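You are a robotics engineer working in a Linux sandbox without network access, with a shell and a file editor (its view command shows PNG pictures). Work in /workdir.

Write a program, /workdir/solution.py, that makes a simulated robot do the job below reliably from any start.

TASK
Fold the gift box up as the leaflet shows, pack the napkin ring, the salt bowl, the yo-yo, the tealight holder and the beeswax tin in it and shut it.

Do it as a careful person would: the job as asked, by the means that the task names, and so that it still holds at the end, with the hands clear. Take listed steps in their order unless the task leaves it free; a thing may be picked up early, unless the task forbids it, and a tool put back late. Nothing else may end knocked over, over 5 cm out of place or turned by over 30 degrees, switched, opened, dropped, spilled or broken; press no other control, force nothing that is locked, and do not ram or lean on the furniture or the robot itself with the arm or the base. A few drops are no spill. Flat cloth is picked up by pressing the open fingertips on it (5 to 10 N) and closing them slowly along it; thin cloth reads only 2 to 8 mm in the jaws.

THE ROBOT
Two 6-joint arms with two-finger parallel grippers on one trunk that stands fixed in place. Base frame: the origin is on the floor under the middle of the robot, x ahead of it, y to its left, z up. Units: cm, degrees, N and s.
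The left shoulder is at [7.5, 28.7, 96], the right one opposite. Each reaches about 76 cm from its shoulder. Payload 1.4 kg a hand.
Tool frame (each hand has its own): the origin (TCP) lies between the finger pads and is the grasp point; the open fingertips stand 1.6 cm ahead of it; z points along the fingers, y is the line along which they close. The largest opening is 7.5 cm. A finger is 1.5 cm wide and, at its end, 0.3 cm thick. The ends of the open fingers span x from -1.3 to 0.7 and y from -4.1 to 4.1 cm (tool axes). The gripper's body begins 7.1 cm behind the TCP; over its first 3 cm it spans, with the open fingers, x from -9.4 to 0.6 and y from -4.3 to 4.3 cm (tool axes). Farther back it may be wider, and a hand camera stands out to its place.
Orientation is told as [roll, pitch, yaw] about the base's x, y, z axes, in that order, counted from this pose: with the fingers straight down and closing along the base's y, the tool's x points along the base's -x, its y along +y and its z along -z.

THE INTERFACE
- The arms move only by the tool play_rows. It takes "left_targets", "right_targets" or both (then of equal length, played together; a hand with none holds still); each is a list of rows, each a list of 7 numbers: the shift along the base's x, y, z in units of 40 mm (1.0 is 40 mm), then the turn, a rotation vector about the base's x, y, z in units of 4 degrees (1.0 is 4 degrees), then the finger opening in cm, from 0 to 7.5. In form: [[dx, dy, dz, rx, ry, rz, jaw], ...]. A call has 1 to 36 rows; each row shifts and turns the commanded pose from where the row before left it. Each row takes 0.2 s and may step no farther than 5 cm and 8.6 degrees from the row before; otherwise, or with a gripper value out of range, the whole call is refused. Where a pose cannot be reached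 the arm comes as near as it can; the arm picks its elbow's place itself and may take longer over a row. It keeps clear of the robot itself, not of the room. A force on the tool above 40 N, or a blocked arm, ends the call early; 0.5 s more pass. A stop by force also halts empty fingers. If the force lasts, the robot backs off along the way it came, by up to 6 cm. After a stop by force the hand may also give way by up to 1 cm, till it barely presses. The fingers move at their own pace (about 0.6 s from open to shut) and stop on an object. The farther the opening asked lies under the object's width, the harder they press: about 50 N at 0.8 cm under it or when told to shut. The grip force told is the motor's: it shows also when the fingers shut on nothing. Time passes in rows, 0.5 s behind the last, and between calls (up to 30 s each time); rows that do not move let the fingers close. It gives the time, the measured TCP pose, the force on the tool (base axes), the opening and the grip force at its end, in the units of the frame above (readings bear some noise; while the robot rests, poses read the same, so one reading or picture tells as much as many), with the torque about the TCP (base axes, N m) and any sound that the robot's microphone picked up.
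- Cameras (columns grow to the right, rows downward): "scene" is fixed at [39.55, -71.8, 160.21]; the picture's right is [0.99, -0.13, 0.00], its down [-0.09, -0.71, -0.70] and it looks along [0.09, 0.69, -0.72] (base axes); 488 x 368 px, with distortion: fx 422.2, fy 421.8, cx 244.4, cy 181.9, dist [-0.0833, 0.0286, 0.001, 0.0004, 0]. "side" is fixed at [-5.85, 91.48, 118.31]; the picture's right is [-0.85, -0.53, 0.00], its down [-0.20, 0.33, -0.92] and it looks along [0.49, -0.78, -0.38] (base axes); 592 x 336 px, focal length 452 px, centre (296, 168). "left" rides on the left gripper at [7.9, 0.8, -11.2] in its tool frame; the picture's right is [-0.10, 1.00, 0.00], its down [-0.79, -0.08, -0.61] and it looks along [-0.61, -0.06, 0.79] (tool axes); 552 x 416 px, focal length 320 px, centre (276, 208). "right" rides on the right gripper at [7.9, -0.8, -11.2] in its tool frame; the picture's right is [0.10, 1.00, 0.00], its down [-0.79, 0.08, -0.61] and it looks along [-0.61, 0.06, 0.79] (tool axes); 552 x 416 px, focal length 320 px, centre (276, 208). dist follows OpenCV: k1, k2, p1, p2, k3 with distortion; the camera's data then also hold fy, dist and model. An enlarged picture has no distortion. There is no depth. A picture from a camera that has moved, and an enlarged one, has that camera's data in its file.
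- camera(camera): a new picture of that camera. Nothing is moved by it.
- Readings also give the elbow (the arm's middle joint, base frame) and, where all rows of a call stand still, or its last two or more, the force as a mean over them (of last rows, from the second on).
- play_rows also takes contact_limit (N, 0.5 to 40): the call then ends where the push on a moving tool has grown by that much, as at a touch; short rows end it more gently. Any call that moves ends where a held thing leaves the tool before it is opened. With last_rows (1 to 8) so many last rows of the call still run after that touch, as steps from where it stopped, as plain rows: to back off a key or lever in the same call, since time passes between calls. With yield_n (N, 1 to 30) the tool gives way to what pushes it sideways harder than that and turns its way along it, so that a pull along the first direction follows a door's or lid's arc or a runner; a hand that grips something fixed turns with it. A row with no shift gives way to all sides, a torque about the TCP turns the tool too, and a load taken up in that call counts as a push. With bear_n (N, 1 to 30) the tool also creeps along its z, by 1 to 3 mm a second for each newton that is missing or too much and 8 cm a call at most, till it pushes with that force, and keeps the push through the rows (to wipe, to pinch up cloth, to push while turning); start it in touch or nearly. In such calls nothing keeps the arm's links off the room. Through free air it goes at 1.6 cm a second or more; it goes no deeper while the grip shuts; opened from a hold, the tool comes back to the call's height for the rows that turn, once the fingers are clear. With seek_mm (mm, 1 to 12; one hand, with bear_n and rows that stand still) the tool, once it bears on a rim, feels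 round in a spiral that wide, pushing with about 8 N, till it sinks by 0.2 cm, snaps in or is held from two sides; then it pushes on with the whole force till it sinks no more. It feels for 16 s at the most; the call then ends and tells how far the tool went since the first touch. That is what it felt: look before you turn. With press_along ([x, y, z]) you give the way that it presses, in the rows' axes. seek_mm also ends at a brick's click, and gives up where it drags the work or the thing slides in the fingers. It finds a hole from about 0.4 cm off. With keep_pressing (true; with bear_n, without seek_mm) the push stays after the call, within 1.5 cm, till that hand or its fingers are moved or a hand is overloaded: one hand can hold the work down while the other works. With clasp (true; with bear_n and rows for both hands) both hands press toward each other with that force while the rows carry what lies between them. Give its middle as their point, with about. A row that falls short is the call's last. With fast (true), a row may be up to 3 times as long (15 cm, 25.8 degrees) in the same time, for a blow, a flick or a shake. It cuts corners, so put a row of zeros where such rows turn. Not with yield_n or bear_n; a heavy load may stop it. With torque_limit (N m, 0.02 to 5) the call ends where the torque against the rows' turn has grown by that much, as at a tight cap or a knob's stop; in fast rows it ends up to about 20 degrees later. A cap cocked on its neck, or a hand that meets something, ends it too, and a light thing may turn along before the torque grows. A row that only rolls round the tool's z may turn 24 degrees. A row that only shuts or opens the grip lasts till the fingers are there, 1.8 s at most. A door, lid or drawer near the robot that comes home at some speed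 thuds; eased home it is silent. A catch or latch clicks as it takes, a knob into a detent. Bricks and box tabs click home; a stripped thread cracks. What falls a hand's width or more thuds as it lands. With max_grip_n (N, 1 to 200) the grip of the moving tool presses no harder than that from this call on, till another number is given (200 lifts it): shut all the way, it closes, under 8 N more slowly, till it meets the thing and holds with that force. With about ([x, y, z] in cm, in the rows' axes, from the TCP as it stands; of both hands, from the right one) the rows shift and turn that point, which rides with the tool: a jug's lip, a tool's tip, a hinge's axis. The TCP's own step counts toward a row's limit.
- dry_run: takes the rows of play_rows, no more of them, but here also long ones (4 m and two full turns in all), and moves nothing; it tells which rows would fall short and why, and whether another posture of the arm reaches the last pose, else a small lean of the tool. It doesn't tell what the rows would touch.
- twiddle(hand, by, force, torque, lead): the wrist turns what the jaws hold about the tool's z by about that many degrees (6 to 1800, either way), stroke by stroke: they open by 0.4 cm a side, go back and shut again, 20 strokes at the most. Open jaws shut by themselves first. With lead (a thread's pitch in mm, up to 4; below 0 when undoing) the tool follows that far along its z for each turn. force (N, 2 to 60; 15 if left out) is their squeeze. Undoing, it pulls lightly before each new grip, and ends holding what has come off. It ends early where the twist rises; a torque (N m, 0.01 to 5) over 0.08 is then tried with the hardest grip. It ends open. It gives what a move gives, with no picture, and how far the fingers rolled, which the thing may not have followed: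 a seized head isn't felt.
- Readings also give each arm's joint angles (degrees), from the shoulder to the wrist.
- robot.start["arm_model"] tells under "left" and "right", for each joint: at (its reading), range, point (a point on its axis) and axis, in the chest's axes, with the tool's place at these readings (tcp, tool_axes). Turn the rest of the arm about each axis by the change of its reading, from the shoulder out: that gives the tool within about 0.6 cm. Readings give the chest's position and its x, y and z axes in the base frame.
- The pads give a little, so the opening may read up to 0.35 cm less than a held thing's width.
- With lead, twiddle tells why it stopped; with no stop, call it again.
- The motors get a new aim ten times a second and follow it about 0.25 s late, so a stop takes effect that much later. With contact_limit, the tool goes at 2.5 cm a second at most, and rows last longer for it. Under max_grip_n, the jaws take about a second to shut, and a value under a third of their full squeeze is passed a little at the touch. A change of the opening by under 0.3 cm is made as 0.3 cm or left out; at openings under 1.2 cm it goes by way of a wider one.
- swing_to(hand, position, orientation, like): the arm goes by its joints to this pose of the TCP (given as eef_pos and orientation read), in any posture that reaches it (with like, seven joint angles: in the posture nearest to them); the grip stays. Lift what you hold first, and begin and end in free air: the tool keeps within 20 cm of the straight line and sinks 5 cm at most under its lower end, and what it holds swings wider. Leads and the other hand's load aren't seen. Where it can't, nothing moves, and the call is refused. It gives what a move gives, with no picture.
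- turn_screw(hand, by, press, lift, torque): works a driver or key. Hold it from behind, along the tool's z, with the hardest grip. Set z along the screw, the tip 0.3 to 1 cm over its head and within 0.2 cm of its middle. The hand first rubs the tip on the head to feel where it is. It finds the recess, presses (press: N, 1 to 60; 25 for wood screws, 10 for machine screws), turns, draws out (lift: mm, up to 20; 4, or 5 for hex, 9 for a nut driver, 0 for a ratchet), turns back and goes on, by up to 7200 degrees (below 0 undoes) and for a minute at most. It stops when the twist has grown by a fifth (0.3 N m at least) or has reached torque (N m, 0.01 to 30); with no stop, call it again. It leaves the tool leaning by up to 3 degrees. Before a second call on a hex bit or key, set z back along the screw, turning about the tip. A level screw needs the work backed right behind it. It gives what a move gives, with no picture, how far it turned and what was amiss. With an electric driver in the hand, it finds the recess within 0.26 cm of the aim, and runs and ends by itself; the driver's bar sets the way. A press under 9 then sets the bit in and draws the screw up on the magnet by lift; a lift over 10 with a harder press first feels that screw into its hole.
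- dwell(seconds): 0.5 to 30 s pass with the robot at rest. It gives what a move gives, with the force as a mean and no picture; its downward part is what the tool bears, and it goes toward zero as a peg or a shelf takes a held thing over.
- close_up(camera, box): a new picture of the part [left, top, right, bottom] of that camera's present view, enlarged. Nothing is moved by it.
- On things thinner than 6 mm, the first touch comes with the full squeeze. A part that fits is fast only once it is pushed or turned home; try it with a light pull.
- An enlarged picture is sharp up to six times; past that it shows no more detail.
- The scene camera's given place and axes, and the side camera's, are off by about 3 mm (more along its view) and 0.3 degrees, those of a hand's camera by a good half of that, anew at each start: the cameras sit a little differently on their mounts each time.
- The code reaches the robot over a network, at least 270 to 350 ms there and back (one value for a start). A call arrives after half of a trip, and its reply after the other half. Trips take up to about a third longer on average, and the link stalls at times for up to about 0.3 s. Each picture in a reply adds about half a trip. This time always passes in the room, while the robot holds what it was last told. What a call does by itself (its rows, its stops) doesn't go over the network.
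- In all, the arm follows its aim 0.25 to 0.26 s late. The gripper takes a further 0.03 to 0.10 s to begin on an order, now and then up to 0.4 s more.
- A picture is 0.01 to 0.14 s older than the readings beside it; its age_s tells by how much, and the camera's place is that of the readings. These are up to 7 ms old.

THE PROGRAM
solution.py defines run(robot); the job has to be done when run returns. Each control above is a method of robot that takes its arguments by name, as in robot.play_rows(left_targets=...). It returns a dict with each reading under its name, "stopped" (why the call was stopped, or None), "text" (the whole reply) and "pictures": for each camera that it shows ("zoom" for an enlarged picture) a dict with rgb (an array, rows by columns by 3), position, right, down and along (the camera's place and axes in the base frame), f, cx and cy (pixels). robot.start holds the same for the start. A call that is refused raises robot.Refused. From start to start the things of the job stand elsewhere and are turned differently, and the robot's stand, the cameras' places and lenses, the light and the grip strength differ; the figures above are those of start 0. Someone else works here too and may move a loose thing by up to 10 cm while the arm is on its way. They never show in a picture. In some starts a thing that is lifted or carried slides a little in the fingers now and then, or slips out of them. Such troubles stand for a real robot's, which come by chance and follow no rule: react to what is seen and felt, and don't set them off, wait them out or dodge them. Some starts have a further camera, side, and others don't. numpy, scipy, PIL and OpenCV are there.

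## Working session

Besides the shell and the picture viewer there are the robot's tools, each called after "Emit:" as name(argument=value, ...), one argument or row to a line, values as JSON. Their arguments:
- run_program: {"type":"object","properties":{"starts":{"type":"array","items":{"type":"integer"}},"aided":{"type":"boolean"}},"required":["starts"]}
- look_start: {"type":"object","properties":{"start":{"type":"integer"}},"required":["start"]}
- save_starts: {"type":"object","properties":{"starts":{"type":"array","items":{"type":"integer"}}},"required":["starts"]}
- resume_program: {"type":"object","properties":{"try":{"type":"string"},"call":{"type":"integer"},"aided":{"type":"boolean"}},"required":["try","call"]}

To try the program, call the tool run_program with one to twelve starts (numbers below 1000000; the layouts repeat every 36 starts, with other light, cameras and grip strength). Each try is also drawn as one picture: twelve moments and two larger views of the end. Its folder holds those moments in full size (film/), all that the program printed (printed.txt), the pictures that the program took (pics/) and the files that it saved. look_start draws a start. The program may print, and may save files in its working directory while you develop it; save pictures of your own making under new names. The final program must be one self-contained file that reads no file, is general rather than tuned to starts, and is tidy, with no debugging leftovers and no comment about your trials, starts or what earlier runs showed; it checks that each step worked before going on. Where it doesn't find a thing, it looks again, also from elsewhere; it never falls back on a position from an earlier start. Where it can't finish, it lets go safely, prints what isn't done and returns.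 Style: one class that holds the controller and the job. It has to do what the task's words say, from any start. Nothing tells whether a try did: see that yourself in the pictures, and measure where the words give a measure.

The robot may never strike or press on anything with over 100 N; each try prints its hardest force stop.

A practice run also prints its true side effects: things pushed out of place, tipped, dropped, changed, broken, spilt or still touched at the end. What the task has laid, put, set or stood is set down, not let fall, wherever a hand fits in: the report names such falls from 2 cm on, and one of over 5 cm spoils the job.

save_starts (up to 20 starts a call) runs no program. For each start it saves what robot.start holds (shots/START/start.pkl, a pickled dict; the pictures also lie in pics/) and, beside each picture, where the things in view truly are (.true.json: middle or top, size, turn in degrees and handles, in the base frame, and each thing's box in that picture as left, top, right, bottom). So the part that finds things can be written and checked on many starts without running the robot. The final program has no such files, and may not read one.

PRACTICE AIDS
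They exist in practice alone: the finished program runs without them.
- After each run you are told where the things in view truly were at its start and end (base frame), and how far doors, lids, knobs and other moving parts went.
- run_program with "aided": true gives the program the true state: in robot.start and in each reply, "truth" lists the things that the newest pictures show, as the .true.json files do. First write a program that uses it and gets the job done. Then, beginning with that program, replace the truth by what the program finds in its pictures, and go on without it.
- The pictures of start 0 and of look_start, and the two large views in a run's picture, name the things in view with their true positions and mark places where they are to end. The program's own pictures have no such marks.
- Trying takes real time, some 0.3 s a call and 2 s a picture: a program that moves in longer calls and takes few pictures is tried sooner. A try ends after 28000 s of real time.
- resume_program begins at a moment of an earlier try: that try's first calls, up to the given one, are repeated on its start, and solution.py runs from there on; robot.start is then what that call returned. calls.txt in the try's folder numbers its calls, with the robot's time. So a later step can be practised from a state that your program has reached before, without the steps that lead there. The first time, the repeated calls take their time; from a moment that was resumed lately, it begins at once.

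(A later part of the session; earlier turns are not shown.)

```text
start 4041: the program ran to its end; ended at 1917 s after 606 calls; force stops 1, the hardest at 40 N; side effects: none; picture: runs/125_start4041/film.png
truly, at the start (base frame, cm): gift box middle [45.7, 17.9, 74.1], turned -1.0 degrees; napkin ring middle [33.2, -23.1, 75.2], turned -70.0 degrees; gift box inside top [45.7, 18.0, 74.3], turned -1.0 degrees; salt bowl middle [62.1, -20.8, 75.2], turned -47.0 degrees; yo-yo middle [37.2, -13.1, 75.2], turned 24.0 degrees; tealight holder middle [41.7, -26.9, 75.2], turned -87.0 degrees; beeswax tin middle [52.0, -17.2, 75.0], turned -64.0 degrees; gift box left front ear middle [33.9, 5.8, 74.1], turned to -0.0 degrees (shut 90.0, open 0.0); gift box left side middle [34.1, 18.0, 74.1], turned to 0.0 degrees (shut 90.0, open 0.0); gift box front wall middle [45.5, 5.7, 74.1], turned to -0.0 degrees (shut 90.0, open 0.0); gift box wall top middle [45.5, 3.0, 74.1], turned to -0.0 degrees (shut 90.0, open 0.0); gift box inner wall middle [45.4, 0.2, 74.1], turned to 0.0 degrees (shut 90.0, open 0.0); gift box left back ear middle [34.3, 30.1, 74.1], turned to 0.0 degrees (shut 90.0, open 0.0); gift box back wall middle [45.9, 30.0, 74.1], turned to -0.0 degrees (shut 90.0, open 0.0); gift box right front ear middle [57.1, 5.5, 74.1], turned to -0.0 degrees (shut 90.0, open 0.0); gift box right side middle [57.3, 17.7, 74.1], turned to 0.0 degrees (shut 90.0, open 0.0)
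truly, at the end (base frame, cm): gift box middle [39.5, -0.6, 74.1], turned 13.0 degrees; napkin ring middle [39.9, -0.7, 75.5], turned -72.0 degrees; gift box inside top [39.4, -0.4, 74.3], turned 13.0 degrees; salt bowl middle [37.0, -6.2, 75.5], turned -47.0 degrees; yo-yo middle [43.0, 4.8, 75.5], turned 35.0 degrees; tealight holder middle [34.1, 2.6, 75.5], turned -76.0 degrees; beeswax tin middle [45.2, -4.1, 75.3], turned -50.0 degrees; gift box left lid wing middle [31.2, -2.2, 77.2], turned to 99.5 degrees (shut 90.0, open 0.0); gift box left side middle [30.6, -2.7, 76.6], turned to 90.7 degrees (shut 90.0, open 0.0); gift box left front ear middle [35.6, -11.1, 76.6], turned to 89.6 degrees (shut 90.0, open 0.0); gift box lid middle [39.3, 0.1, 79.1], turned to 92.0 degrees (shut 90.0, open 0.0); gift box wall top middle [41.6, -9.7, 79.1], turned to 85.4 degrees (shut 90.0, open 0.0); gift box left back ear middle [31.1, 7.0, 76.6], turned to 89.5 degrees (shut 90.0, open 0.0); gift box lid flap middle [41.4, -8.9, 77.2], turned to 87.6 degrees (shut 90.0, open 0.0); gift box inner wall middle [41.5, -9.3, 76.7], turned to 93.7 degrees (shut 90.0, open 0.0); gift box front wall middle [41.7, -10.0, 76.6], turned to 89.4 degrees (shut 90.0, open 0.0)
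truly, parts that move: gift box left front ear turns from 90 (shut) to 0 (open) degrees: -0 at the start, -18.1 to 152 on the way, 89.6 at the end; gift box left side turns from 90 (shut) to 0 (open) degrees: 0 at the start, 0 to 142.7 on the way, 90.7 at the end; gift box front wall turns from 90 (shut) to 0 (open) degrees: -0 at the start, -0 to 90.6 on the way, 89.4 at the end; gift box wall top turns from 90 (shut) to 0 (open) degrees: -0 at the start, -0 to 98.1 on the way, 85.4 at the end; gift box inner wall turns from 90 (shut) to 0 (open) degrees: 0 at the start, 0 to 110.9 on the way, 93.7 at the end; gift box left back ear turns from 90 (shut) to 0 (open) degrees: 0 at the start, -18.1 to 154.3 on the way, 89.5 at the end; gift box back wall turns from 90 (shut) to 0 (open) degrees: -0 at the start, -0.4 to 91.4 on the way, 87.4 at the end; gift box right front ear turns from 90 (shut) to 0 (open) degrees: -0 at the start, -7.7 to 154.6 on the way, 89.6 at the end
Trouble in making room: stopped in row 14 (right hand): the arm was blocked
The box is folded, packed and shut.

start 4044: the program ran to its end; ended at 2178 s after 678 calls; force stops 2, the hardest at 46 N; side effects: none; picture: runs/125_start4044/film.png
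truly, at the start (base frame, cm): gift box middle [46.8, 15.5, 74.1], turned 15.0 degrees; napkin ring middle [35.7, -16.0, 75.2], turned 98.0 degrees; gift box inside top [46.8, 15.7, 74.3], turned 15.0 degrees; salt bowl middle [37.3, -6.2, 75.2], turned 106.0 degrees; yo-yo middle [48.5, -16.5, 75.2], turned -124.0 degrees; tealight holder middle [26.2, -16.0, 75.2], turned -26.0 degrees; beeswax tin middle [55.7, -25.7, 75.0], turned -34.0 degrees; gift box left side middle [35.6, 12.5, 74.1], turned to 0.0 degrees (shut 90.0, open 0.0); gift box left front ear middle [38.8, 0.7, 74.1], turned to -0.0 degrees (shut 90.0, open 0.0); gift box left back ear middle [32.5, 24.1, 74.1], turned to 0.0 degrees (shut 90.0, open 0.0); gift box front wall middle [50.0, 3.8, 74.1], turned to -0.0 degrees (shut 90.0, open 0.0); gift box back wall middle [43.6, 27.2, 74.1], turned to -0.0 degrees (shut 90.0, open 0.0); gift box wall top middle [50.7, 1.1, 74.1], turned to -0.0 degrees (shut 90.0, open 0.0); gift box inner wall middle [51.4, -1.5, 74.1], turned to 0.0 degrees (shut 90.0, open 0.0); gift box left lid wing middle [30.3, 36.0, 74.1], turned to 0.0 degrees (shut 90.0, open 0.0); gift box right side middle [58.0, 18.5, 74.1], turned to 0.0 degrees (shut 90.0, open 0.0)
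truly, at the end (base frame, cm): gift box middle [40.1, 0.3, 74.1], turned 14.0 degrees; napkin ring middle [40.0, 0.4, 75.5], turned 80.0 degrees; gift box inside top [40.0, 0.5, 74.3], turned 14.0 degrees; salt bowl middle [36.8, -4.5, 75.5], turned 121.0 degrees; yo-yo middle [43.4, 5.9, 75.5], turned -95.0 degrees; tealight holder middle [34.4, 3.6, 75.5], turned 14.0 degrees; beeswax tin middle [45.3, -2.4, 75.3], turned -4.0 degrees; gift box left lid wing middle [31.8, -1.3, 77.2], turned to 97.7 degrees (shut 90.0, open 0.0); gift box left side middle [31.2, -1.8, 76.6], turned to 90.4 degrees (shut 90.0, open 0.0); gift box left front ear middle [36.3, -10.2, 76.6], turned to 89.6 degrees (shut 90.0, open 0.0); gift box wall top middle [42.3, -8.7, 79.1], turned to 85.9 degrees (shut 90.0, open 0.0); gift box lid middle [39.9, 1.0, 79.1], turned to 92.1 degrees (shut 90.0, open 0.0); gift box lid flap middle [42.1, -7.9, 77.2], turned to 87.5 degrees (shut 90.0, open 0.0); gift box inner wall middle [42.2, -8.4, 76.7], turned to 93.3 degrees (shut 90.0, open 0.0); gift box front wall middle [42.4, -9.1, 76.6], turned to 89.4 degrees (shut 90.0, open 0.0); gift box left back ear middle [31.6, 7.9, 76.6], turned to 89.5 degrees (shut 90.0, open 0.0)
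truly, parts that move: gift box left side turns from 90 (shut) to 0 (open) degrees: 0 at the start, 0 to 140 on the way, 90.4 at the end; gift box left front ear turns from 90 (shut) to 0 (open) degrees: -0 at the start, -11.4 to 149.6 on the way, 89.6 at the end; gift box left back ear turns from 90 (shut) to 0 (open) degrees: 0 at the start, -11.3 to 153.2 on the way, 89.5 at the end; gift box front wall turns from 90 (shut) to 0 (open) degrees: -0 at the start, -0 to 90.7 on the way, 89.4 at the end; gift box back wall turns from 90 (shut) to 0 (open) degrees: -0 at the start, -0.2 to 90.7 on the way, 87.4 at the end; gift box wall top turns from 90 (shut) to 0 (open) degrees: -0 at the start, -0 to 98.3 on the way, 85.9 at the end; gift box inner wall turns from 90 (shut) to 0 (open) degrees: 0 at the start, 0 to 111.6 on the way, 93.3 at the end; gift box left lid wing turns from 90 (shut) to 0 (open) degrees: 0 at the start, 0 to 164.9 on the way, 97.7 at the end
The box is folded, packed and shut.

start 4047: the program ran to its end; ended at 2023 s after 639 calls; force stops 1, the hardest at 40 N; side effects: none; picture: runs/125_start4047/film.png
truly, at the start (base frame, cm): gift box middle [37.0, 25.4, 74.1], turned 4.0 degrees; napkin ring middle [57.3, -24.6, 75.2], turned -23.0 degrees; gift box inside top [37.0, 25.5, 74.3], turned 4.0 degrees; salt bowl middle [29.8, -3.2, 75.2], turned -19.0 degrees; yo-yo middle [60.8, -7.0, 75.2], turned 13.0 degrees; tealight holder middle [33.6, -22.4, 75.2], turned 132.0 degrees; beeswax tin middle [50.7, -1.0, 75.0], turned -114.0 degrees; gift box left front ear middle [26.3, 12.3, 74.1], turned to -0.0 degrees (shut 90.0, open 0.0); gift box wall top middle [38.1, 10.5, 74.1], turned to -0.0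 degrees (shut 90.0, open 0.0); gift box front wall middle [37.9, 13.3, 74.1], turned to -0.0 degrees (shut 90.0, open 0.0); gift box inner wall middle [38.3, 7.8, 74.1], turned to 0.0 degrees (shut 90.0, open 0.0); gift box left side middle [25.4, 24.5, 74.1], turned to 0.0 degrees (shut 90.0, open 0.0); gift box right front ear middle [49.5, 14.0, 74.1], turned to -0.0 degrees (shut 90.0, open 0.0); gift box right side middle [48.6, 26.2, 74.1], turned to 0.0 degrees (shut 90.0, open 0.0); gift box left back ear middle [24.5, 36.5, 74.1], turned to 0.0 degrees (shut 90.0, open 0.0); wax brush middle [41.0, -81.0, 77.7], turned -90.0 degrees
truly, at the end (base frame, cm): gift box middle [41.0, -0.2, 74.1], turned 14.0 degrees; napkin ring middle [40.6, -0.2, 75.5], turned 6.0 degrees; gift box inside top [40.9, 0.0, 74.3], turned 14.0 degrees; salt bowl middle [37.9, -5.4, 75.5], turned -34.0 degrees; yo-yo middle [44.3, 5.0, 75.5], turned 28.0 degrees; tealight holder middle [35.2, 2.7, 75.5], turned -167.0 degrees; beeswax tin middle [46.4, -3.4, 75.3], turned -115.0 degrees; gift box wall top middle [43.1, -9.3, 79.1], turned to 86.3 degrees (shut 90.0, open 0.0); gift box lid flap middle [42.9, -8.5, 77.0], turned to 87.1 degrees (shut 90.0, open 0.0); gift box front wall middle [43.2, -9.6, 76.6], turned to 89.4 degrees (shut 90.0, open 0.0); gift box inner wall middle [43.1, -8.9, 76.7], turned to 92.9 degrees (shut 90.0, open 0.0); gift box left side middle [32.1, -2.3, 76.6], turned to 91.2 degrees (shut 90.0, open 0.0); gift box left lid wing middle [32.7, -1.8, 77.1], turned to 97.4 degrees (shut 90.0, open 0.0); gift box lid middle [40.8, 0.5, 79.0], turned to 92.6 degrees (shut 90.0, open 0.0); gift box right front ear middle [49.2, -7.8, 76.6], turned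 to 89.6 degrees (shut 90.0, open 0.0); gift box left back ear middle [32.6, 7.4, 76.5], turned to 89.5 degrees (shut 90.0, open 0.0)
truly, parts that move: gift box left front ear turns from 90 (shut) to 0 (open) degrees: -0 at the start, -10.5 to 151 on the way, 89.6 at the end; gift box wall top turns from 90 (shut) to 0 (open) degrees: -0 at the start, -0 to 98.4 on the way, 86.3 at the end; gift box front wall turns from 90 (shut) to 0 (open) degrees: -0 at the start, -0 to 90.6 on the way, 89.4 at the end; gift box inner wall turns from 90 (shut) to 0 (open) degrees: 0 at the start, 0 to 111.2 on the way, 92.9 at the end; gift box left side turns from 90 (shut) to 0 (open) degrees: 0 at the start, 0 to 139.6 on the way, 91.2 at the end; gift box right front ear turns from 90 (shut) to 0 (open) degrees: -0 at the start, -6.2 to 151.2 on the way, 89.6 at the end; gift box right side turns from 90 (shut) to 0 (open) degrees: 0 at the start, 0 to 137.4 on the way, 89.6 at the end; gift box left back ear turns from 90 (shut) to 0 (open) degrees: 0 at the start, -10.5 to 151.4 on the way, 89.5 at the end
The box is folded, packed and shut.

start 4050: the program ran to its end; ended at 2164 s after 666 calls; force stops 1, the hardest at 40 N; side effects: none; picture: runs/125_start4050/film.png
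truly, at the start (base frame, cm): gift box middle [45.3, 13.0, 74.1], turned 29.0 degrees; napkin ring middle [28.5, -24.5, 75.2], turned -109.0 degrees; gift box inside top [45.2, 13.1, 74.3], turned 29.0 degrees; salt bowl middle [59.3, -20.6, 75.2], turned 168.0 degrees; yo-yo middle [35.0, -14.3, 75.2], turned 120.0 degrees; tealight holder middle [49.4, -33.3, 75.2], turned 11.0 degrees; beeswax tin middle [36.8, -28.0, 75.0], turned -48.0 degrees; gift box left side middle [35.2, 7.3, 74.1], turned to 0.0 degrees (shut 90.0, open 0.0); gift box left back ear middle [29.3, 17.9, 74.1], turned to 0.0 degrees (shut 90.0, open 0.0); gift box left front ear middle [41.2, -3.4, 74.1], turned to -0.0 degrees (shut 90.0, open 0.0); gift box back wall middle [39.4, 23.6, 74.1], turned to -0.0 degrees (shut 90.0, open 0.0); gift box front wall middle [51.2, 2.4, 74.1], turned to -0.0 degrees (shut 90.0, open 0.0); gift box left lid wing middle [24.3, 28.8, 74.1], turned to 0.0 degrees (shut 90.0, open 0.0); gift box wall top middle [52.6, 0.0, 74.1], turned to -0.0 degrees (shut 90.0, open 0.0); gift box inner wall middle [53.9, -2.4, 74.1], turned to 0.0 degrees (shut 90.0, open 0.0); gift box lid middle [33.8, 33.7, 74.1], turned to 0.0 degrees (shut 90.0, open 0.0)
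truly, at the end (base frame, cm): gift box middle [40.1, 0.6, 74.1], turned 14.0 degrees; napkin ring middle [40.0, 0.7, 75.5], turned -80.0 degrees; gift box inside top [40.1, 0.8, 74.3], turned 14.0 degrees; salt bowl middle [36.9, -4.5, 75.5], turned -162.0 degrees; yo-yo middle [43.6, 6.2, 75.5], turned 134.0 degrees; tealight holder middle [34.4, 3.8, 75.5], turned 105.0 degrees; beeswax tin middle [45.4, -2.1, 75.3], turned -18.0 degrees; gift box left front ear middle [36.4, -10.0, 76.6], turned to 89.6 degrees (shut 90.0, open 0.0); gift box wall top middle [42.4, -8.5, 79.1], turned to 87.9 degrees (shut 90.0, open 0.0); gift box left lid wing middle [31.8, -1.1, 77.1], turned to 96.0 degrees (shut 90.0, open 0.0); gift box left side middle [31.3, -1.6, 76.6], turned to 90.7 degrees (shut 90.0, open 0.0); gift box lid flap middle [42.2, -7.7, 77.0], turned to 87.0 degrees (shut 90.0, open 0.0); gift box lid middle [40.0, 1.3, 79.0], turned to 92.7 degrees (shut 90.0, open 0.0); gift box inner wall middle [42.3, -8.1, 76.7], turned to 91.3 degrees (shut 90.0, open 0.0); gift box front wall middle [42.5, -8.8, 76.6], turned to 89.4 degrees (shut 90.0, open 0.0); gift box right front ear middle [48.5, -6.9, 76.6], turned to 89.6 degrees (shut 90.0, open 0.0)
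truly, parts that move: gift box left side turns from 90 (shut) to 0 (open) degrees: 0 at the start, 0 to 141 on the way, 90.7 at the end; gift box left back ear turns from 90 (shut) to 0 (open) degrees: 0 at the start, -13.3 to 153 on the way, 89.5 at the end; gift box left front ear turns from 90 (shut) to 0 (open) degrees: -0 at the start, -13.4 to 154.2 on the way, 89.6 at the end; gift box back wall turns from 90 (shut) to 0 (open) degrees: -0 at the start, -0.1 to 90.6 on the way, 87.5 at the end; gift box front wall turns from 90 (shut) to 0 (open) degrees: -0 at the start, -0 to 90.8 on the way, 89.4 at the end; gift box left lid wing turns from 90 (shut) to 0 (open) degrees: 0 at the start, 0 to 161.5 on the way, 96 at the end; gift box wall top turns from 90 (shut) to 0 (open) degrees: -0 at the start, -0 to 97.9 on the way, 87.9 at the end; gift box inner wall turns from 90 (shut) to 0 (open) degrees: 0 at the start, 0 to 108 on the way, 91.3 at the end
The box is folded, packed and shut.

start 4053: the program ran to its end; ended at 2003 s after 626 calls; force stops 0; side effects: none; picture: runs/125_start4053/film.png
truly, at the start (base frame, cm): gift box middle [48.9, 20.9, 74.1], turned 6.0 degrees; napkin ring middle [43.7, -16.4, 75.2], turned -13.0 degrees; gift box inside top [48.9, 21.1, 74.3], turned 6.0 degrees; salt bowl middle [35.1, -3.2, 75.2], turned -103.0 degrees; yo-yo middle [35.6, -25.8, 75.2], turned -103.0 degrees; tealight holder middle [59.1, -14.3, 75.2], turned 176.0 degrees; beeswax tin middle [56.0, -28.2, 75.0], turned -56.0 degrees; gift box left front ear middle [38.6, 7.5, 74.1], turned to -0.0 degrees (shut 90.0, open 0.0); gift box left side middle [37.3, 19.7, 74.1], turned to 0.0 degrees (shut 90.0, open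 0.0); gift box front wall middle [50.1, 8.8, 74.1], turned to -0.0 degrees (shut 90.0, open 0.0); gift box wall top middle [50.4, 6.0, 74.1], turned to -0.0 degrees (shut 90.0, open 0.0); gift box inner wall middle [50.7, 3.3, 74.1], turned to 0.0 degrees (shut 90.0, open 0.0); gift box left back ear middle [36.1, 31.7, 74.1], turned to 0.0 degrees (shut 90.0, open 0.0); gift box back wall middle [47.6, 32.9, 74.1], turned to -0.0 degrees (shut 90.0, open 0.0); gift box right front ear middle [61.7, 9.9, 74.1], turned to -0.0 degrees (shut 90.0, open 0.0); gift box right side middle [60.4, 22.1, 74.1], turned to 0.0 degrees (shut 90.0, open 0.0)
truly, at the end (base frame, cm): gift box middle [40.0, 0.1, 74.1], turned 13.0 degrees; napkin ring middle [40.2, 0.5, 75.5], turned 15.0 degrees; gift box inside top [39.9, 0.3, 74.3], turned 13.0 degrees; salt bowl middle [36.8, -4.6, 75.5], turned -105.0 degrees; yo-yo middle [43.2, 5.6, 75.5], turned -58.0 degrees; tealight holder middle [34.4, 3.6, 75.5], turned -167.0 degrees; beeswax tin middle [45.3, -2.5, 75.3], turned -27.0 degrees; gift box left front ear middle [36.1, -10.4, 76.6], turned to 89.6 degrees (shut 90.0, open 0.0); gift box wall top middle [42.1, -9.0, 79.1], turned to 85.9 degrees (shut 90.0, open 0.0); gift box left lid wing middle [31.6, -1.5, 77.3], turned to 96.6 degrees (shut 90.0, open 0.0); gift box left side middle [31.1, -2.0, 76.6], turned to 90.1 degrees (shut 90.0, open 0.0); gift box lid flap middle [41.9, -8.2, 77.3], turned to 87.7 degrees (shut 90.0, open 0.0); gift box inner wall middle [42.0, -8.6, 76.7], turned to 93.3 degrees (shut 90.0, open 0.0); gift box front wall middle [42.2, -9.3, 76.6], turned to 89.4 degrees (shut 90.0, open 0.0); gift box lid middle [39.8, 0.8, 79.2], turned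 to 91.8 degrees (shut 90.0, open 0.0); gift box right front ear middle [48.2, -7.6, 76.6], turned to 89.6 degrees (shut 90.0, open 0.0)
truly, parts that move: gift box left front ear turns from 90 (shut) to 0 (open) degrees: -0 at the start, -11.2 to 152.9 on the way, 89.6 at the end; gift box left side turns from 90 (shut) to 0 (open) degrees: 0 at the start, 0 to 139.9 on the way, 90.1 at the end; gift box front wall turns from 90 (shut) to 0 (open) degrees: -0 at the start, -0 to 90.8 on the way, 89.4 at the end; gift box wall top turns from 90 (shut) to 0 (open) degrees: -0 at the start, -0 to 98.2 on the way, 85.9 at the end; gift box inner wall turns from 90 (shut) to 0 (open) degrees: 0 at the start, 0 to 110.3 on the way, 93.3 at the end; gift box left back ear turns from 90 (shut) to 0 (open) degrees: 0 at the start, -11.1 to 153.4 on the way, 89.4 at the end; gift box back wall turns from 90 (shut) to 0 (open) degrees: -0 at the start, -0.3 to 91.1 on the way, 87.4 at the end; gift box right front ear turns from 90 (shut) to 0 (open) degrees: -0 at the start, -7.5 to 156.1 on the way, 89.6 at the end
The box is folded, packed and shut.

start 4056: the program ran to its end; ended at 1901 s after 605 calls; force stops 0; side effects: none; picture: runs/125_start4056/film.png
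truly, at the start (base frame, cm): gift box middle [43.6, 18.4, 74.1], turned 18.0 degrees; napkin ring middle [32.5, -9.6, 75.2], turned -52.0 degrees; gift box inside top [43.6, 18.6, 74.3], turned 18.0 degrees; salt bowl middle [43.4, -10.9, 75.2], turned 81.0 degrees; yo-yo middle [60.6, -17.1, 75.2], turned 78.0 degrees; tealight holder middle [43.4, -35.0, 75.2], turned -36.0 degrees; beeswax tin middle [41.1, -25.7, 75.0], turned 131.0 degrees; gift box left side middle [32.5, 14.9, 74.1], turned to 0.0 degrees (shut 90.0, open 0.0); gift box left front ear middle [36.3, 3.2, 74.1], turned to -0.0 degrees (shut 90.0, open 0.0); gift box left back ear middle [28.9, 26.4, 74.1], turned to 0.0 degrees (shut 90.0, open 0.0); gift box front wall middle [47.3, 6.9, 74.1], turned to -0.0 degrees (shut 90.0, open 0.0); gift box wall top middle [48.1, 4.2, 74.1], turned to -0.0 degrees (shut 90.0, open 0.0); gift box back wall middle [39.9, 30.0, 74.1], turned to -0.0 degrees (shut 90.0, open 0.0); gift box inner wall middle [49.0, 1.6, 74.1], turned to 0.0 degrees (shut 90.0, open 0.0); gift box right side middle [54.7, 21.9, 74.1], turned to 0.0 degrees (shut 90.0, open 0.0); gift box left lid wing middle [26.2, 38.1, 74.1], turned to 0.0 degrees (shut 90.0, open 0.0)
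truly, at the end (base frame, cm): gift box middle [40.8, -0.7, 74.1], turned 14.0 degrees; napkin ring middle [40.8, -0.8, 75.5], turned -71.0 degrees; gift box inside top [40.8, -0.5, 74.3], turned 14.0 degrees; salt bowl middle [37.7, -6.5, 75.5], turned 76.0 degrees; yo-yo middle [44.1, 4.6, 75.5], turned 104.0 degrees; tealight holder middle [35.3, 2.6, 75.5], turned 14.0 degrees; beeswax tin middle [46.1, -3.6, 75.3], turned 147.0 degrees; gift box left lid wing middle [32.5, -2.4, 77.1], turned to 96.6 degrees (shut 90.0, open 0.0); gift box left side middle [32.0, -2.9, 76.6], turned to 91.0 degrees (shut 90.0, open 0.0); gift box lid middle [40.6, 0.0, 79.1], turned to 92.5 degrees (shut 90.0, open 0.0); gift box left back ear middle [32.4, 6.9, 76.5], turned to 89.5 degrees (shut 90.0, open 0.0); gift box left front ear middle [37.1, -11.2, 76.6], turned to 89.6 degrees (shut 90.0, open 0.0); gift box wall top middle [43.1, -9.7, 79.1], turned to 86.9 degrees (shut 90.0, open 0.0); gift box lid flap middle [42.9, -8.9, 77.1], turned to 87.2 degrees (shut 90.0, open 0.0); gift box back wall middle [38.4, 8.8, 76.6], turned to 87.5 degrees (shut 90.0, open 0.0); gift box inner wall middle [43.0, -9.4, 76.7], turned to 92.2 degrees (shut 90.0, open 0.0)
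truly, parts that move: gift box left side turns from 90 (shut) to 0 (open) degrees: 0 at the start, 0 to 140.8 on the way, 91 at the end; gift box left front ear turns from 90 (shut) to 0 (open) degrees: -0 at the start, -13 to 152.1 on the way, 89.6 at the end; gift box left back ear turns from 90 (shut) to 0 (open) degrees: 0 at the start, -13 to 149.7 on the way, 89.5 at the end; gift box front wall turns from 90 (shut) to 0 (open) degrees: -0 at the start, -0 to 90.6 on the way, 89.4 at the end; gift box wall top turns from 90 (shut) to 0 (open) degrees: -0 at the start, -0 to 98 on the way, 86.9 at the end; gift box back wall turns from 90 (shut) to 0 (open) degrees: -0 at the start, -0.6 to 90.7 on the way, 87.5 at the end; gift box inner wall turns from 90 (shut) to 0 (open) degrees: 0 at the start, 0 to 109.6 on the way, 92.2 at the end; gift box right side turns from 90 (shut) to 0 (open) degrees: 0 at the start, 0 to 136.4 on the way, 89.6 at the end
The box is folded, packed and shut.

start 4059: the program ran to its end; ended at 1956 s after 629 calls; force stops 0; side effects: none; picture: runs/125_start4059/film.png
truly, at the start (base frame, cm): gift box middle [51.7, 22.8, 74.1], turned 18.0 degrees; napkin ring middle [52.0, -4.3, 75.2], turned -154.0 degrees; gift box inside top [51.7, 22.9, 74.3], turned 18.0 degrees; salt bowl middle [62.4, -12.1, 75.2], turned -146.0 degrees; yo-yo middle [64.0, -1.6, 75.2], turned -59.0 degrees; tealight holder middle [42.3, -8.1, 75.2], turned 166.0 degrees; beeswax tin middle [50.2, -16.3, 75.0], turned -108.0 degrees; gift box left side middle [40.6, 19.2, 74.1], turned to 0.0 degrees (shut 90.0, open 0.0); gift box left back ear middle [37.0, 30.7, 74.1], turned to 0.0 degrees (shut 90.0, open 0.0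); gift box left front ear middle [44.4, 7.5, 74.1], turned to -0.0 degrees (shut 90.0, open 0.0); gift box back wall middle [48.0, 34.3, 74.1], turned to -0.0 degrees (shut 90.0, open 0.0); gift box front wall middle [55.4, 11.2, 74.1], turned to -0.0 degrees (shut 90.0, open 0.0); wax pot middle [37.0, -76.0, 76.0], turned -90.0 degrees; gift box left lid wing middle [34.2, 42.4, 74.1], turned to 0.0 degrees (shut 90.0, open 0.0); gift box wall top middle [56.3, 8.6, 74.1], turned to -0.0 degrees (shut 90.0, open 0.0); gift box inner wall middle [57.1, 5.9, 74.1], turned to 0.0 degrees (shut 90.0, open 0.0)
truly, at the end (base frame, cm): gift box middle [40.3, 0.8, 74.1], turned 13.0 degrees; napkin ring middle [40.2, 1.2, 75.5], turned -140.0 degrees; gift box inside top [40.3, 1.0, 74.3], turned 13.0 degrees; salt bowl middle [37.1, -4.2, 75.5], turned -138.0 degrees; yo-yo middle [43.8, 6.3, 75.5], turned -46.0 degrees; tealight holder middle [34.9, 4.2, 75.5], turned -167.0 degrees; beeswax tin middle [45.8, -2.2, 75.3], turned -94.0 degrees; gift box left front ear middle [36.4, -9.7, 76.6], turned to 89.6 degrees (shut 90.0, open 0.0); gift box wall top middle [42.5, -8.3, 79.1], turned to 86.2 degrees (shut 90.0, open 0.0); gift box left lid wing middle [32.0, -0.8, 77.2], turned to 96.1 degrees (shut 90.0, open 0.0); gift box lid flap middle [42.3, -7.5, 77.2], turned to 87.6 degrees (shut 90.0, open 0.0); gift box left side middle [31.4, -1.3, 76.6], turned to 90.4 degrees (shut 90.0, open 0.0); gift box front wall middle [42.5, -8.6, 76.6], turned to 89.4 degrees (shut 90.0, open 0.0); gift box inner wall middle [42.4, -7.9, 76.7], turned to 93.0 degrees (shut 90.0, open 0.0); gift box lid middle [40.2, 1.5, 79.1], turned to 92.0 degrees (shut 90.0, open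 0.0); gift box right front ear middle [48.5, -6.9, 76.6], turned to 89.6 degrees (shut 90.0, open 0.0)
truly, parts that move: gift box left side turns from 90 (shut) to 0 (open) degrees: 0 at the start, 0 to 140.5 on the way, 90.4 at the end; gift box left back ear turns from 90 (shut) to 0 (open) degrees: 0 at the start, -12.3 to 156.6 on the way, 89.5 at the end; gift box left front ear turns from 90 (shut) to 0 (open) degrees: -0 at the start, -12.4 to 146.7 on the way, 89.6 at the end; gift box back wall turns from 90 (shut) to 0 (open) degrees: -0 at the start, -0.3 to 91.1 on the way, 87.4 at the end; gift box front wall turns from 90 (shut) to 0 (open) degrees: -0 at the start, -0 to 90.6 on the way, 89.4 at the end; gift box left lid wing turns from 90 (shut) to 0 (open) degrees: 0 at the start, 0 to 161.6 on the way, 96.1 at the end; gift box wall top turns from 90 (shut) to 0 (open) degrees: -0 at the start, -0 to 96.8 on the way, 86.2 at the end; gift box inner wall turns from 90 (shut) to 0 (open) degrees: 0 at the start, 0 to 111 on the way, 93 at the end
The box is folded, packed and shut.

start 4062: the program ran to its end; ended at 2860 s after 988 calls; force stops 0; side effects: none; picture: runs/125_start4062/film.png
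truly, at the start (base frame, cm): gift box middle [52.9, 18.4, 74.1], turned 12.0 degrees; napkin ring middle [63.9, -21.3, 75.2], turned -148.0 degrees; gift box inside top [52.9, 18.6, 74.3], turned 12.0 degrees; salt bowl middle [39.2, -12.2, 75.2], turned 105.0 degrees; yo-yo middle [38.3, -1.4, 75.2], turned -38.0 degrees; tealight holder middle [55.5, -7.9, 75.2], turned -70.0 degrees; beeswax tin middle [45.1, -31.3, 75.0], turned 19.0 degrees; gift box left side middle [41.6, 16.0, 74.1], turned to 0.0 degrees (shut 90.0, open 0.0); gift box left back ear middle [39.1, 27.8, 74.1], turned to 0.0 degrees (shut 90.0, open 0.0); gift box left front ear middle [44.1, 4.0, 74.1], turned to -0.0 degrees (shut 90.0, open 0.0); gift box back wall middle [50.4, 30.3, 74.1], turned to -0.0 degrees (shut 90.0, open 0.0); gift box front wall middle [55.5, 6.5, 74.1], turned to -0.0 degrees (shut 90.0, open 0.0); gift box left lid wing middle [37.5, 39.7, 74.1], turned to 0.0 degrees (shut 90.0, open 0.0); gift box wall top middle [56.0, 3.8, 74.1], turned to -0.0 degrees (shut 90.0, open 0.0); gift box inner wall middle [56.6, 1.1, 74.1], turned to 0.0 degrees (shut 90.0, open 0.0); gift box lid middle [48.0, 41.6, 74.1], turned to 0.0 degrees (shut 90.0, open 0.0)
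truly, at the end (base frame, cm): gift box middle [40.4, -0.8, 74.1], turned 13.0 degrees; napkin ring middle [40.3, -0.8, 75.5], turned -106.0 degrees; gift box inside top [40.4, -0.7, 74.3], turned 13.0 degrees; salt bowl middle [36.9, -6.3, 75.5], turned 118.0 degrees; yo-yo middle [43.9, 4.6, 75.5], turned -42.0 degrees; tealight holder middle [34.9, 2.1, 75.5], turned -76.0 degrees; beeswax tin middle [45.8, -3.9, 75.3], turned 49.0 degrees; gift box left lid wing middle [32.1, -2.4, 77.2], turned to 97.8 degrees (shut 90.0, open 0.0); gift box wall top middle [42.6, -9.9, 79.1], turned to 85.9 degrees (shut 90.0, open 0.0); gift box lid middle [40.3, -0.1, 79.1], turned to 92.4 degrees (shut 90.0, open 0.0); gift box left side middle [31.5, -2.9, 76.6], turned to 90.8 degrees (shut 90.0, open 0.0); gift box left front ear middle [36.5, -11.4, 76.6], turned to 89.6 degrees (shut 90.0, open 0.0); gift box lid flap middle [42.4, -9.1, 77.1], turned to 87.2 degrees (shut 90.0, open 0.0); gift box inner wall middle [42.5, -9.6, 76.7], turned to 93.3 degrees (shut 90.0, open 0.0); gift box front wall middle [42.6, -10.3, 76.6], turned to 89.4 degrees (shut 90.0, open 0.0); gift box left back ear middle [32.1, 6.8, 76.6], turned to 89.5 degrees (shut 90.0, open 0.0)
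truly, parts that move: gift box left side turns from 90 (shut) to 0 (open) degrees: 0 at the start, 0 to 140.7 on the way, 90.8 at the end; gift box left back ear turns from 90 (shut) to 0 (open) degrees: 0 at the start, -12.9 to 152.4 on the way, 89.5 at the end; gift box left front ear turns from 90 (shut) to 0 (open) degrees: -0 at the start, -12.9 to 149.1 on the way, 89.6 at the end; gift box back wall turns from 90 (shut) to 0 (open) degrees: -0 at the start, -0.6 to 91.1 on the way, 87.4 at the end; gift box front wall turns from 90 (shut) to 0 (open) degrees: -0 at the start, -0 to 90.6 on the way, 89.4 at the end; gift box left lid wing turns from 90 (shut) to 0 (open) degrees: 0 at the start, 0 to 165.5 on the way, 97.8 at the end; gift box wall top turns from 90 (shut) to 0 (open) degrees: -0 at the start, -0 to 98.5 on the way, 85.9 at the end; gift box inner wall turns from 90 (shut) to 0 (open) degrees: 0 at the start, 0 to 110.1 on the way, 93.3 at the end
Trouble in packing the gifts: not found: napkin ring
Trouble in packing the gifts: not found: napkin ring
The box is folded, packed and shut.

start 4065: the program ran to its end; ended at 2125 s after 656 calls; force stops 0; side effects: none; picture: runs/125_start4065/film.png
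truly, at the start (base frame, cm): gift box middle [46.5, 28.4, 74.1], turned -14.0 degrees; napkin ring middle [55.2, -7.2, 75.2], turned 47.0 degrees; gift box inside top [46.5, 28.6, 74.3], turned -14.0 degrees; salt bowl middle [47.0, -4.1, 75.2], turned 98.0 degrees; yo-yo middle [50.5, -22.4, 75.2], turned 38.0 degrees; tealight holder middle [29.1, -3.9, 75.2], turned -165.0 degrees; beeswax tin middle [57.1, 4.4, 75.0], turned 52.0 degrees; gift box left front ear middle [32.3, 19.3, 74.1], turned to -0.0 degrees (shut 90.0, open 0.0); gift box left side middle [35.2, 31.2, 74.1], turned to 0.0 degrees (shut 90.0, open 0.0); gift box front wall middle [43.6, 16.6, 74.1], turned to -0.0 degrees (shut 90.0, open 0.0); gift box wall top middle [43.0, 13.9, 74.1], turned to -0.0 degrees (shut 90.0, open 0.0); gift box inner wall middle [42.3, 11.3, 74.1], turned to 0.0 degrees (shut 90.0, open 0.0); gift box left back ear middle [38.1, 42.9, 74.1], turned to 0.0 degrees (shut 90.0, open 0.0); gift box right front ear middle [54.9, 13.8, 74.1], turned to -0.0 degrees (shut 90.0, open 0.0); gift box back wall middle [49.4, 40.2, 74.1], turned to -0.0 degrees (shut 90.0, open 0.0); gift box right side middle [57.8, 25.7, 74.1], turned to 0.0 degrees (shut 90.0, open 0.0)
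truly, at the end (base frame, cm): gift box middle [40.6, 0.4, 74.1], turned 14.0 degrees; napkin ring middle [40.6, 0.9, 75.5], turned 98.0 degrees; gift box inside top [40.6, 0.6, 74.3], turned 14.0 degrees; salt bowl middle [37.2, -4.7, 75.5], turned 109.0 degrees; yo-yo middle [43.9, 6.2, 75.5], turned 67.0 degrees; tealight holder middle [34.8, 3.6, 75.5], turned 105.0 degrees; beeswax tin middle [45.9, -2.2, 75.3], turned 52.0 degrees; gift box wall top middle [43.0, -8.7, 79.1], turned to 85.9 degrees (shut 90.0, open 0.0); gift box left front ear middle [36.9, -10.2, 76.6], turned to 89.6 degrees (shut 90.0, open 0.0); gift box lid flap middle [42.8, -7.9, 77.0], turned to 87.1 degrees (shut 90.0, open 0.0); gift box lid middle [40.5, 1.1, 79.0], turned to 92.6 degrees (shut 90.0, open 0.0); gift box left lid wing middle [32.4, -1.3, 77.1], turned to 97.8 degrees (shut 90.0, open 0.0); gift box inner wall middle [42.9, -8.3, 76.7], turned to 93.3 degrees (shut 90.0, open 0.0); gift box front wall middle [43.0, -9.0, 76.6], turned to 89.4 degrees (shut 90.0, open 0.0); gift box left side middle [31.8, -1.8, 76.6], turned to 90.5 degrees (shut 90.0, open 0.0); gift box right front ear middle [49.0, -7.1, 76.6], turned to 89.6 degrees (shut 90.0, open 0.0)
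truly, parts that move: gift box left front ear turns from 90 (shut) to 0 (open) degrees: -0 at the start, -14.3 to 148.4 on the way, 89.6 at the end; gift box left side turns from 90 (shut) to 0 (open) degrees: 0 at the start, 0 to 141.4 on the way, 90.5 at the end; gift box front wall turns from 90 (shut) to 0 (open) degrees: -0 at the start, -0 to 90.7 on the way, 89.4 at the end; gift box wall top turns from 90 (shut) to 0 (open) degrees: -0 at the start, -0 to 98.3 on the way, 85.9 at the end; gift box inner wall turns from 90 (shut) to 0 (open) degrees: 0 at the start, 0 to 110.6 on the way, 93.3 at the end; gift box left back ear turns from 90 (shut) to 0 (open) degrees: 0 at the start, -14.3 to 154.4 on the way, 89.7 at the end; gift box right front ear turns from 90 (shut) to 0 (open) degrees: -0 at the start, -8 to 156.1 on the way, 89.6 at the end; gift box back wall turns from 90 (shut) to 0 (open) degrees: -0 at the start, -0.2 to 91.2 on the way, 87.5 at the end
The box is folded, packed and shut.
```

```bash
cd /workdir && cat src/5_gifts.py && ls runs/125_start4038 runs/125_start4038/pics | head -150
```

```text
    # ----------------------------------------------------------------------- handling the gifts

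    def room(self, hand, poses, width, points):
        """How much room the arm has at each of these tool poses; below 0 it doesn't fit."""
        q, margin = joints(hand, poses)
        room = np.minimum(margin, self.motor_angles(hand, poses)[1] - 1) / 5
        fits = np.flatnonzero(room > 0)
        for part in np.array_split(fits, len(fits) // 100 + 1) if len(fits) else []:
            body, table, things, _ = self.clearance(hand, q[part], width, points).T
            room[part] = np.min([room[part], body - 1, 10 * table - 2, 3 * things], 0)
        return np.minimum(room, 2.5)

    def plan_grasp(self, hand, name, spots):
        """The best way to take a gift to one of the spots: tool axes, grip height, skew and spot; or None.

        A square gift may be taken a little askew: the jaws turn it as they close.
        """
        place, gift = self.gifts.pop(name), GIFTS[name]
        points = self.obstacles()
        self.gifts[name] = place
        sides = (range(0, 360, 90), (0, -14, 14)) if 'square' in gift else (range(0, 360, 15), [0])
        azimuth, skew, dip, lean = np.array(list(itertools.product(*sides, range(40, 116, 5), (0, -12, 12)))).T
        R, height = pointing(azimuth, dip, 180) @ rx(lean), 0.6 + abs(lean) / 20
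        grips, places = pose(R, np.outer(height, (0, 0, 1)) - TIP * R[:, :, 2]), place @ pose(rz(skew))
        room = np.minimum(self.room(hand, places @ grips, 7.5, points),
                          self.room(hand, places @ pose(R, (0, 0, 4) - (5 + TIP) * R[:, :, 2]), 7.5, points))
        cost = abs(dip - 78) / 40 + abs(lean) / 10 + abs(skew) / 7
        best, choice = -np.inf, None
        for i in sorted(np.flatnonzero(room > 0), key=lambda i: cost[i] - room[i])[:150]:
            if room[i] - cost[i] <= best:
                break
            there = np.minimum(self.room(hand, spots @ grips[i], gift['width'] + 0.6, points), room[i])
            wrist = abs(joints(hand, spots @ grips[i])[0] - joints(hand, places[i] @ grips[i])[0])[:, 5]
            merit = np.where((there > 0) & (wrist < 120), there - cost[i] - wrist / 300, -np.inf)
            for j in np.argsort(-merit)[:3]:
                if merit[j] > best:
                    path = np.r_[self.carry_path(hand, places[i], spots[j]), [spots[j] @ pose(p=(0, 0, 7))]]
                    if self.room(hand, path @ grips[i], gift['width'], points).min() > 0:
                        best, choice = merit[j], (R[i], height[i], skew[i], spots[j])
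        return choice

    def check_gift(self, view, name):
        """Tells from a close view whether the gift still stands where it was taken to be."""
        was = self.gifts[name]
        near = [xy for xy, looks in spot_things(view, self.known_pixels(view))
                if norm(xy - was[:2, 3]) < 3.5 and unlikeness(looks, name) < 4.5]
        if near:
            self.gifts[name] = self.locate(view, name, near[0])
        elif not self.inside(name):
            self.find_gifts()
        moved = inv(was) @ self.gifts[name]
        turn = (yaw_of(moved) + 45) % 90 - 45 if 'square' in GIFTS[name] else 0
        self.gifts[name] = was @ pose(rz(turn), moved[:3, 3])
        return norm(moved[:3, 3]) < 1.2 and abs(turn) < 10

    def lies_below(self, hand, name):
        """Tells from a last look between the open jaws whether the gift is there to be taken."""
        xy = self.gifts[name][:2, 3]
        off = self.locate(self.shot(hand), name, xy)[:2, 3] - xy
        return norm(off) < 2 and abs(off @ self.aim[hand]['pose'][:2, 1]) < 0.9

    def holds(self, hand, name):
        return abs(self.opening(hand) + 0.1 - GIFTS[name]['width']) < 0.55

    def transfer(self, hand, name, R, height, skew, spot):
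        """Takes a gift to the spot; tells whether it did."""
        width = GIFTS[name]['width']

        def get_ready():
            self.park(OTHER[hand])
            self.frame = self.gifts[name] @ pose(rz(skew))
            self.move(hand, Key(width=7.5, squeeze=0, tip=(0, 0)))
            return self.frame

        above = Key(R=R, at=(0, 0, 4) - 5 * R[:, 2])
        for looked_twice in (False, True):
            place = get_ready()
            if R[2, 2] < -sin(58):
                self.travel(hand, above)
                view = self.shot(hand)
            else:
                view = self.view_of(hand, apply(place, turned((5, 0))), distance=26)
            if not self.check_gift(view, name):
                return False
            place = get_ready()
            self.travel(hand, above)
            self.move(hand, Key(R=R, at=(0, 0, 3.8)))
            if looked_twice or self.lies_below(hand, name):
                break
            self.move(hand, above)
        self.move(hand, Key(at=(0, 0, height), speed=0.6))
        self.carrier = hand
        self.move(hand, Key(width=width, squeeze=1.3, rows=3), hold=3, max_grip_n=25)
        if self.holds(hand, name):
            path = inv(place) @ self.carry_path(hand, place, spot) @ pose(R, (0, 0, height))
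            self.move(hand, Key(by=(0, 0, 2), speed=1), *[Key(R=M[:3, :3], at=M[:3, 3]) for M in path])
        if self.holds(hand, name):
            self.frame = spot
            self.move(hand, Key(at=(0, 0, height + 1.2), speed=1), Key(at=(0, 0, height), speed=0.3))
        arrived, self.carrier = self.holds(hand, name), None
        self.move(hand, Key(width=max(width, self.opening(hand)) + 0.7, squeeze=0, rows=3),
                  Key(rows=2), Key(by=(0, 0, 3), speed=1), Key(by=(0, 0, 4)))
        if arrived:
            self.gifts[name] = spot
        return arrived

    def carry_path(self, hand, here, there):
        """Poses that swing a gift round the shoulder between two places, over the gifts and the walls."""
        (x0, y0, z0), (x1, y1, z1) = here[:3, 3] - SHOULDER[hand], there[:3, 3] - SHOULDER[hand]
        sweep = atan2(y1, x1) - atan2(y0, x0)
        twist = sweep + (yaw_of(there @ inv(here)) - sweep + 180) % 360 - 180
        t = np.linspace(0, 1, int(max(np.hypot(x1 - x0, y1 - y0) / 1.7, abs(twist) / 5.5)) + 2)
        out = np.linspace((np.hypot(x0, y0), 0, z0 + 5.5), (np.hypot(x1, y1), 0, z1 + 5.5), len(t))
        at = apply(pose(rz(atan2(y0, x0) + t * sweep), SHOULDER[hand]), out)
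        if self.folds:
            at[:, 2] += np.interp(abs(apply(inv(self.box), at)[:, :2]).max(1), (15, 19), (3.6, 0))
        return pose(rz(t * twist) @ here[:3, :3], at)

    def parking(self, needed, movers):
        """Spots on the bare table, clear of the needed points, that leave room for all these gifts.

        The roomiest come first.
        """
        cells = GRID.reshape(-1, 2)
        spare = np.min([2 * (CELL * ndimage.distance_transform_edt(self.bare).ravel() - 4.2),
                        cKDTree(self.backdrop[:, :2]).query(cells)[0] - 7, needed.query(cells)[0] - 5.5,
                        (15.5 - abs(norm(cells - SHOULDER['right'][:2]) - 41.5)) / 2, -cells[:, 1],
                        *[norm(cells - self.gifts[name][:2, 3]) - 8.3 for name in set(self.gifts) - set(movers)]], 0)
        corners = (48, -12) + np.r_[[(0, 0)], turned((99, 0))[:, :2]]
        for slack, corner in itertools.product(np.arange(0, 2, 0.3), corners):
            free, spots = cells[spare > -slack], []
            while len(free):
                spots.append(free[np.argmin(norm((free - corner) * (0.6, 1)))])
                free = free[norm(free - spots[-1]) > 8.3 - slack]
            if len(spots) >= len(movers):
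                yield from spots

    def make_room(self):
        """Sets aside the gifts that lie where the box is to pass, or too far off to pack.

        What only the left hand can reach, it sets down within reach of the right one.
        """
        needed = {'right': cKDTree(self.workspace()[:, :2]), 'left': cKDTree(box_points(self.box, self.folds)[:, :2])}

        def in_the_way(name):
            xy = self.gifts[name][:2, 3]
            return needed['right'].query(xy)[0] < 4.5 or not 24 < norm(xy - SHOULDER['right'][:2]) < 59

        def choices():
            movers = [name for name in self.gifts if in_the_way(name) and ('right', name) not in moved]
            for hand, name in itertools.product(HANDS[::-1], movers):
                others = np.array([place[:2, 3] for other, place in self.gifts.items() if other != name])
                spots = self.parking(needed[hand], movers if hand == 'right' else [name])
                spots = (xy for xy in spots if norm(others - xy).min() > 6.4)
                for x, y in itertools.islice(spots, 0 if (hand, name) in moved else 6):
                    choice = self.plan_grasp(hand, name, on_table(x, y, np.arange(0, 360, 15)))
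                    if choice:
                        yield hand, name, *choice

        moved = set()
        for _ in range(14):
            choice = next(choices(), None)
            if not choice:
                return
            if self.transfer(*choice):
                moved.add(choice[:2])
runs/125_start4038:
calls.txt
film
film.png
pics
printed.txt
solution.py

runs/125_start4038/pics:
000_left.json
000_left.png
000_right.json
000_right.png
000_scene.json
000_scene.png
000_side.json
000_side.png
002_scene.json
002_scene.png
004_right.json
004_right.png
006_left.json
006_left.png
009_side.json
009_side.png
016_left.json
016_left.png
020_left.json
020_left.png
024_left.json
024_left.png
028_left.json
028_left.png
032_left.json
032_left.png
037_left.json
037_left.png
041_left.json
041_left.png
045_left.json
045_left.png
049_left.json
049_left.png
053_left.json
053_left.png
057_left.json
057_left.png
065_right.json
065_right.png
069_right.json
069_right.png
073_right.json
073_right.png
077_right.json
077_right.png
081_right.json
081_right.png
084_right.json
084_right.png
088_right.json
088_right.png
091_right.json
091_right.png
095_right.json
095_right.png
099_right.json
099_right.png
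1000_right.json
1000_right.png
1003_right.json
1003_right.png
1006_right.json
1006_right.png
1009_right.json
1009_right.png
1012_right.json
1012_right.png
1015_right.json
1015_right.png
1018_right.json
1018_right.png
1021_right.json
1021_right.png
1024_right.json
1024_right.png
1027_right.json
1027_right.png
1031_right.json
1031_right.png
1035_left.json
1035_left.png
103_right.json
103_right.png
1041_right.json
1041_right.png
1045_right.json
1045_right.png
1048_right.json
1048_right.png
1051_right.json
1051_right.png
1054_right.json
1054_right.png
1057_right.json
1057_right.png
1061_right.json
1061_right.png
1064_right.json
1064_right.png
1067_right.json
1067_right.png
1070_right.json
1070_right.png
1075_left.json
1075_left.png
1078_left.json
1078_left.png
107_right.json
107_right.png
1081_left.json
1081_left.png
1084_left.json
1084_left.png
1087_left.json
1087_left.png
1090_left.json
1090_left.png
1093_left.json
1093_left.png
1098_right.json
1098_right.png
1101_right.json
1101_right.png
1104_right.json
1104_right.png
1107_right.json
1107_right.png
1110_right.json
1110_right.png
1113_right.json
1113_right.png
1116_right.json
1116_right.png
1119_right.json
1119_right.png
111_right.json
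111_right.png
1122_right.json
1122_right.png
1125_right.json
```

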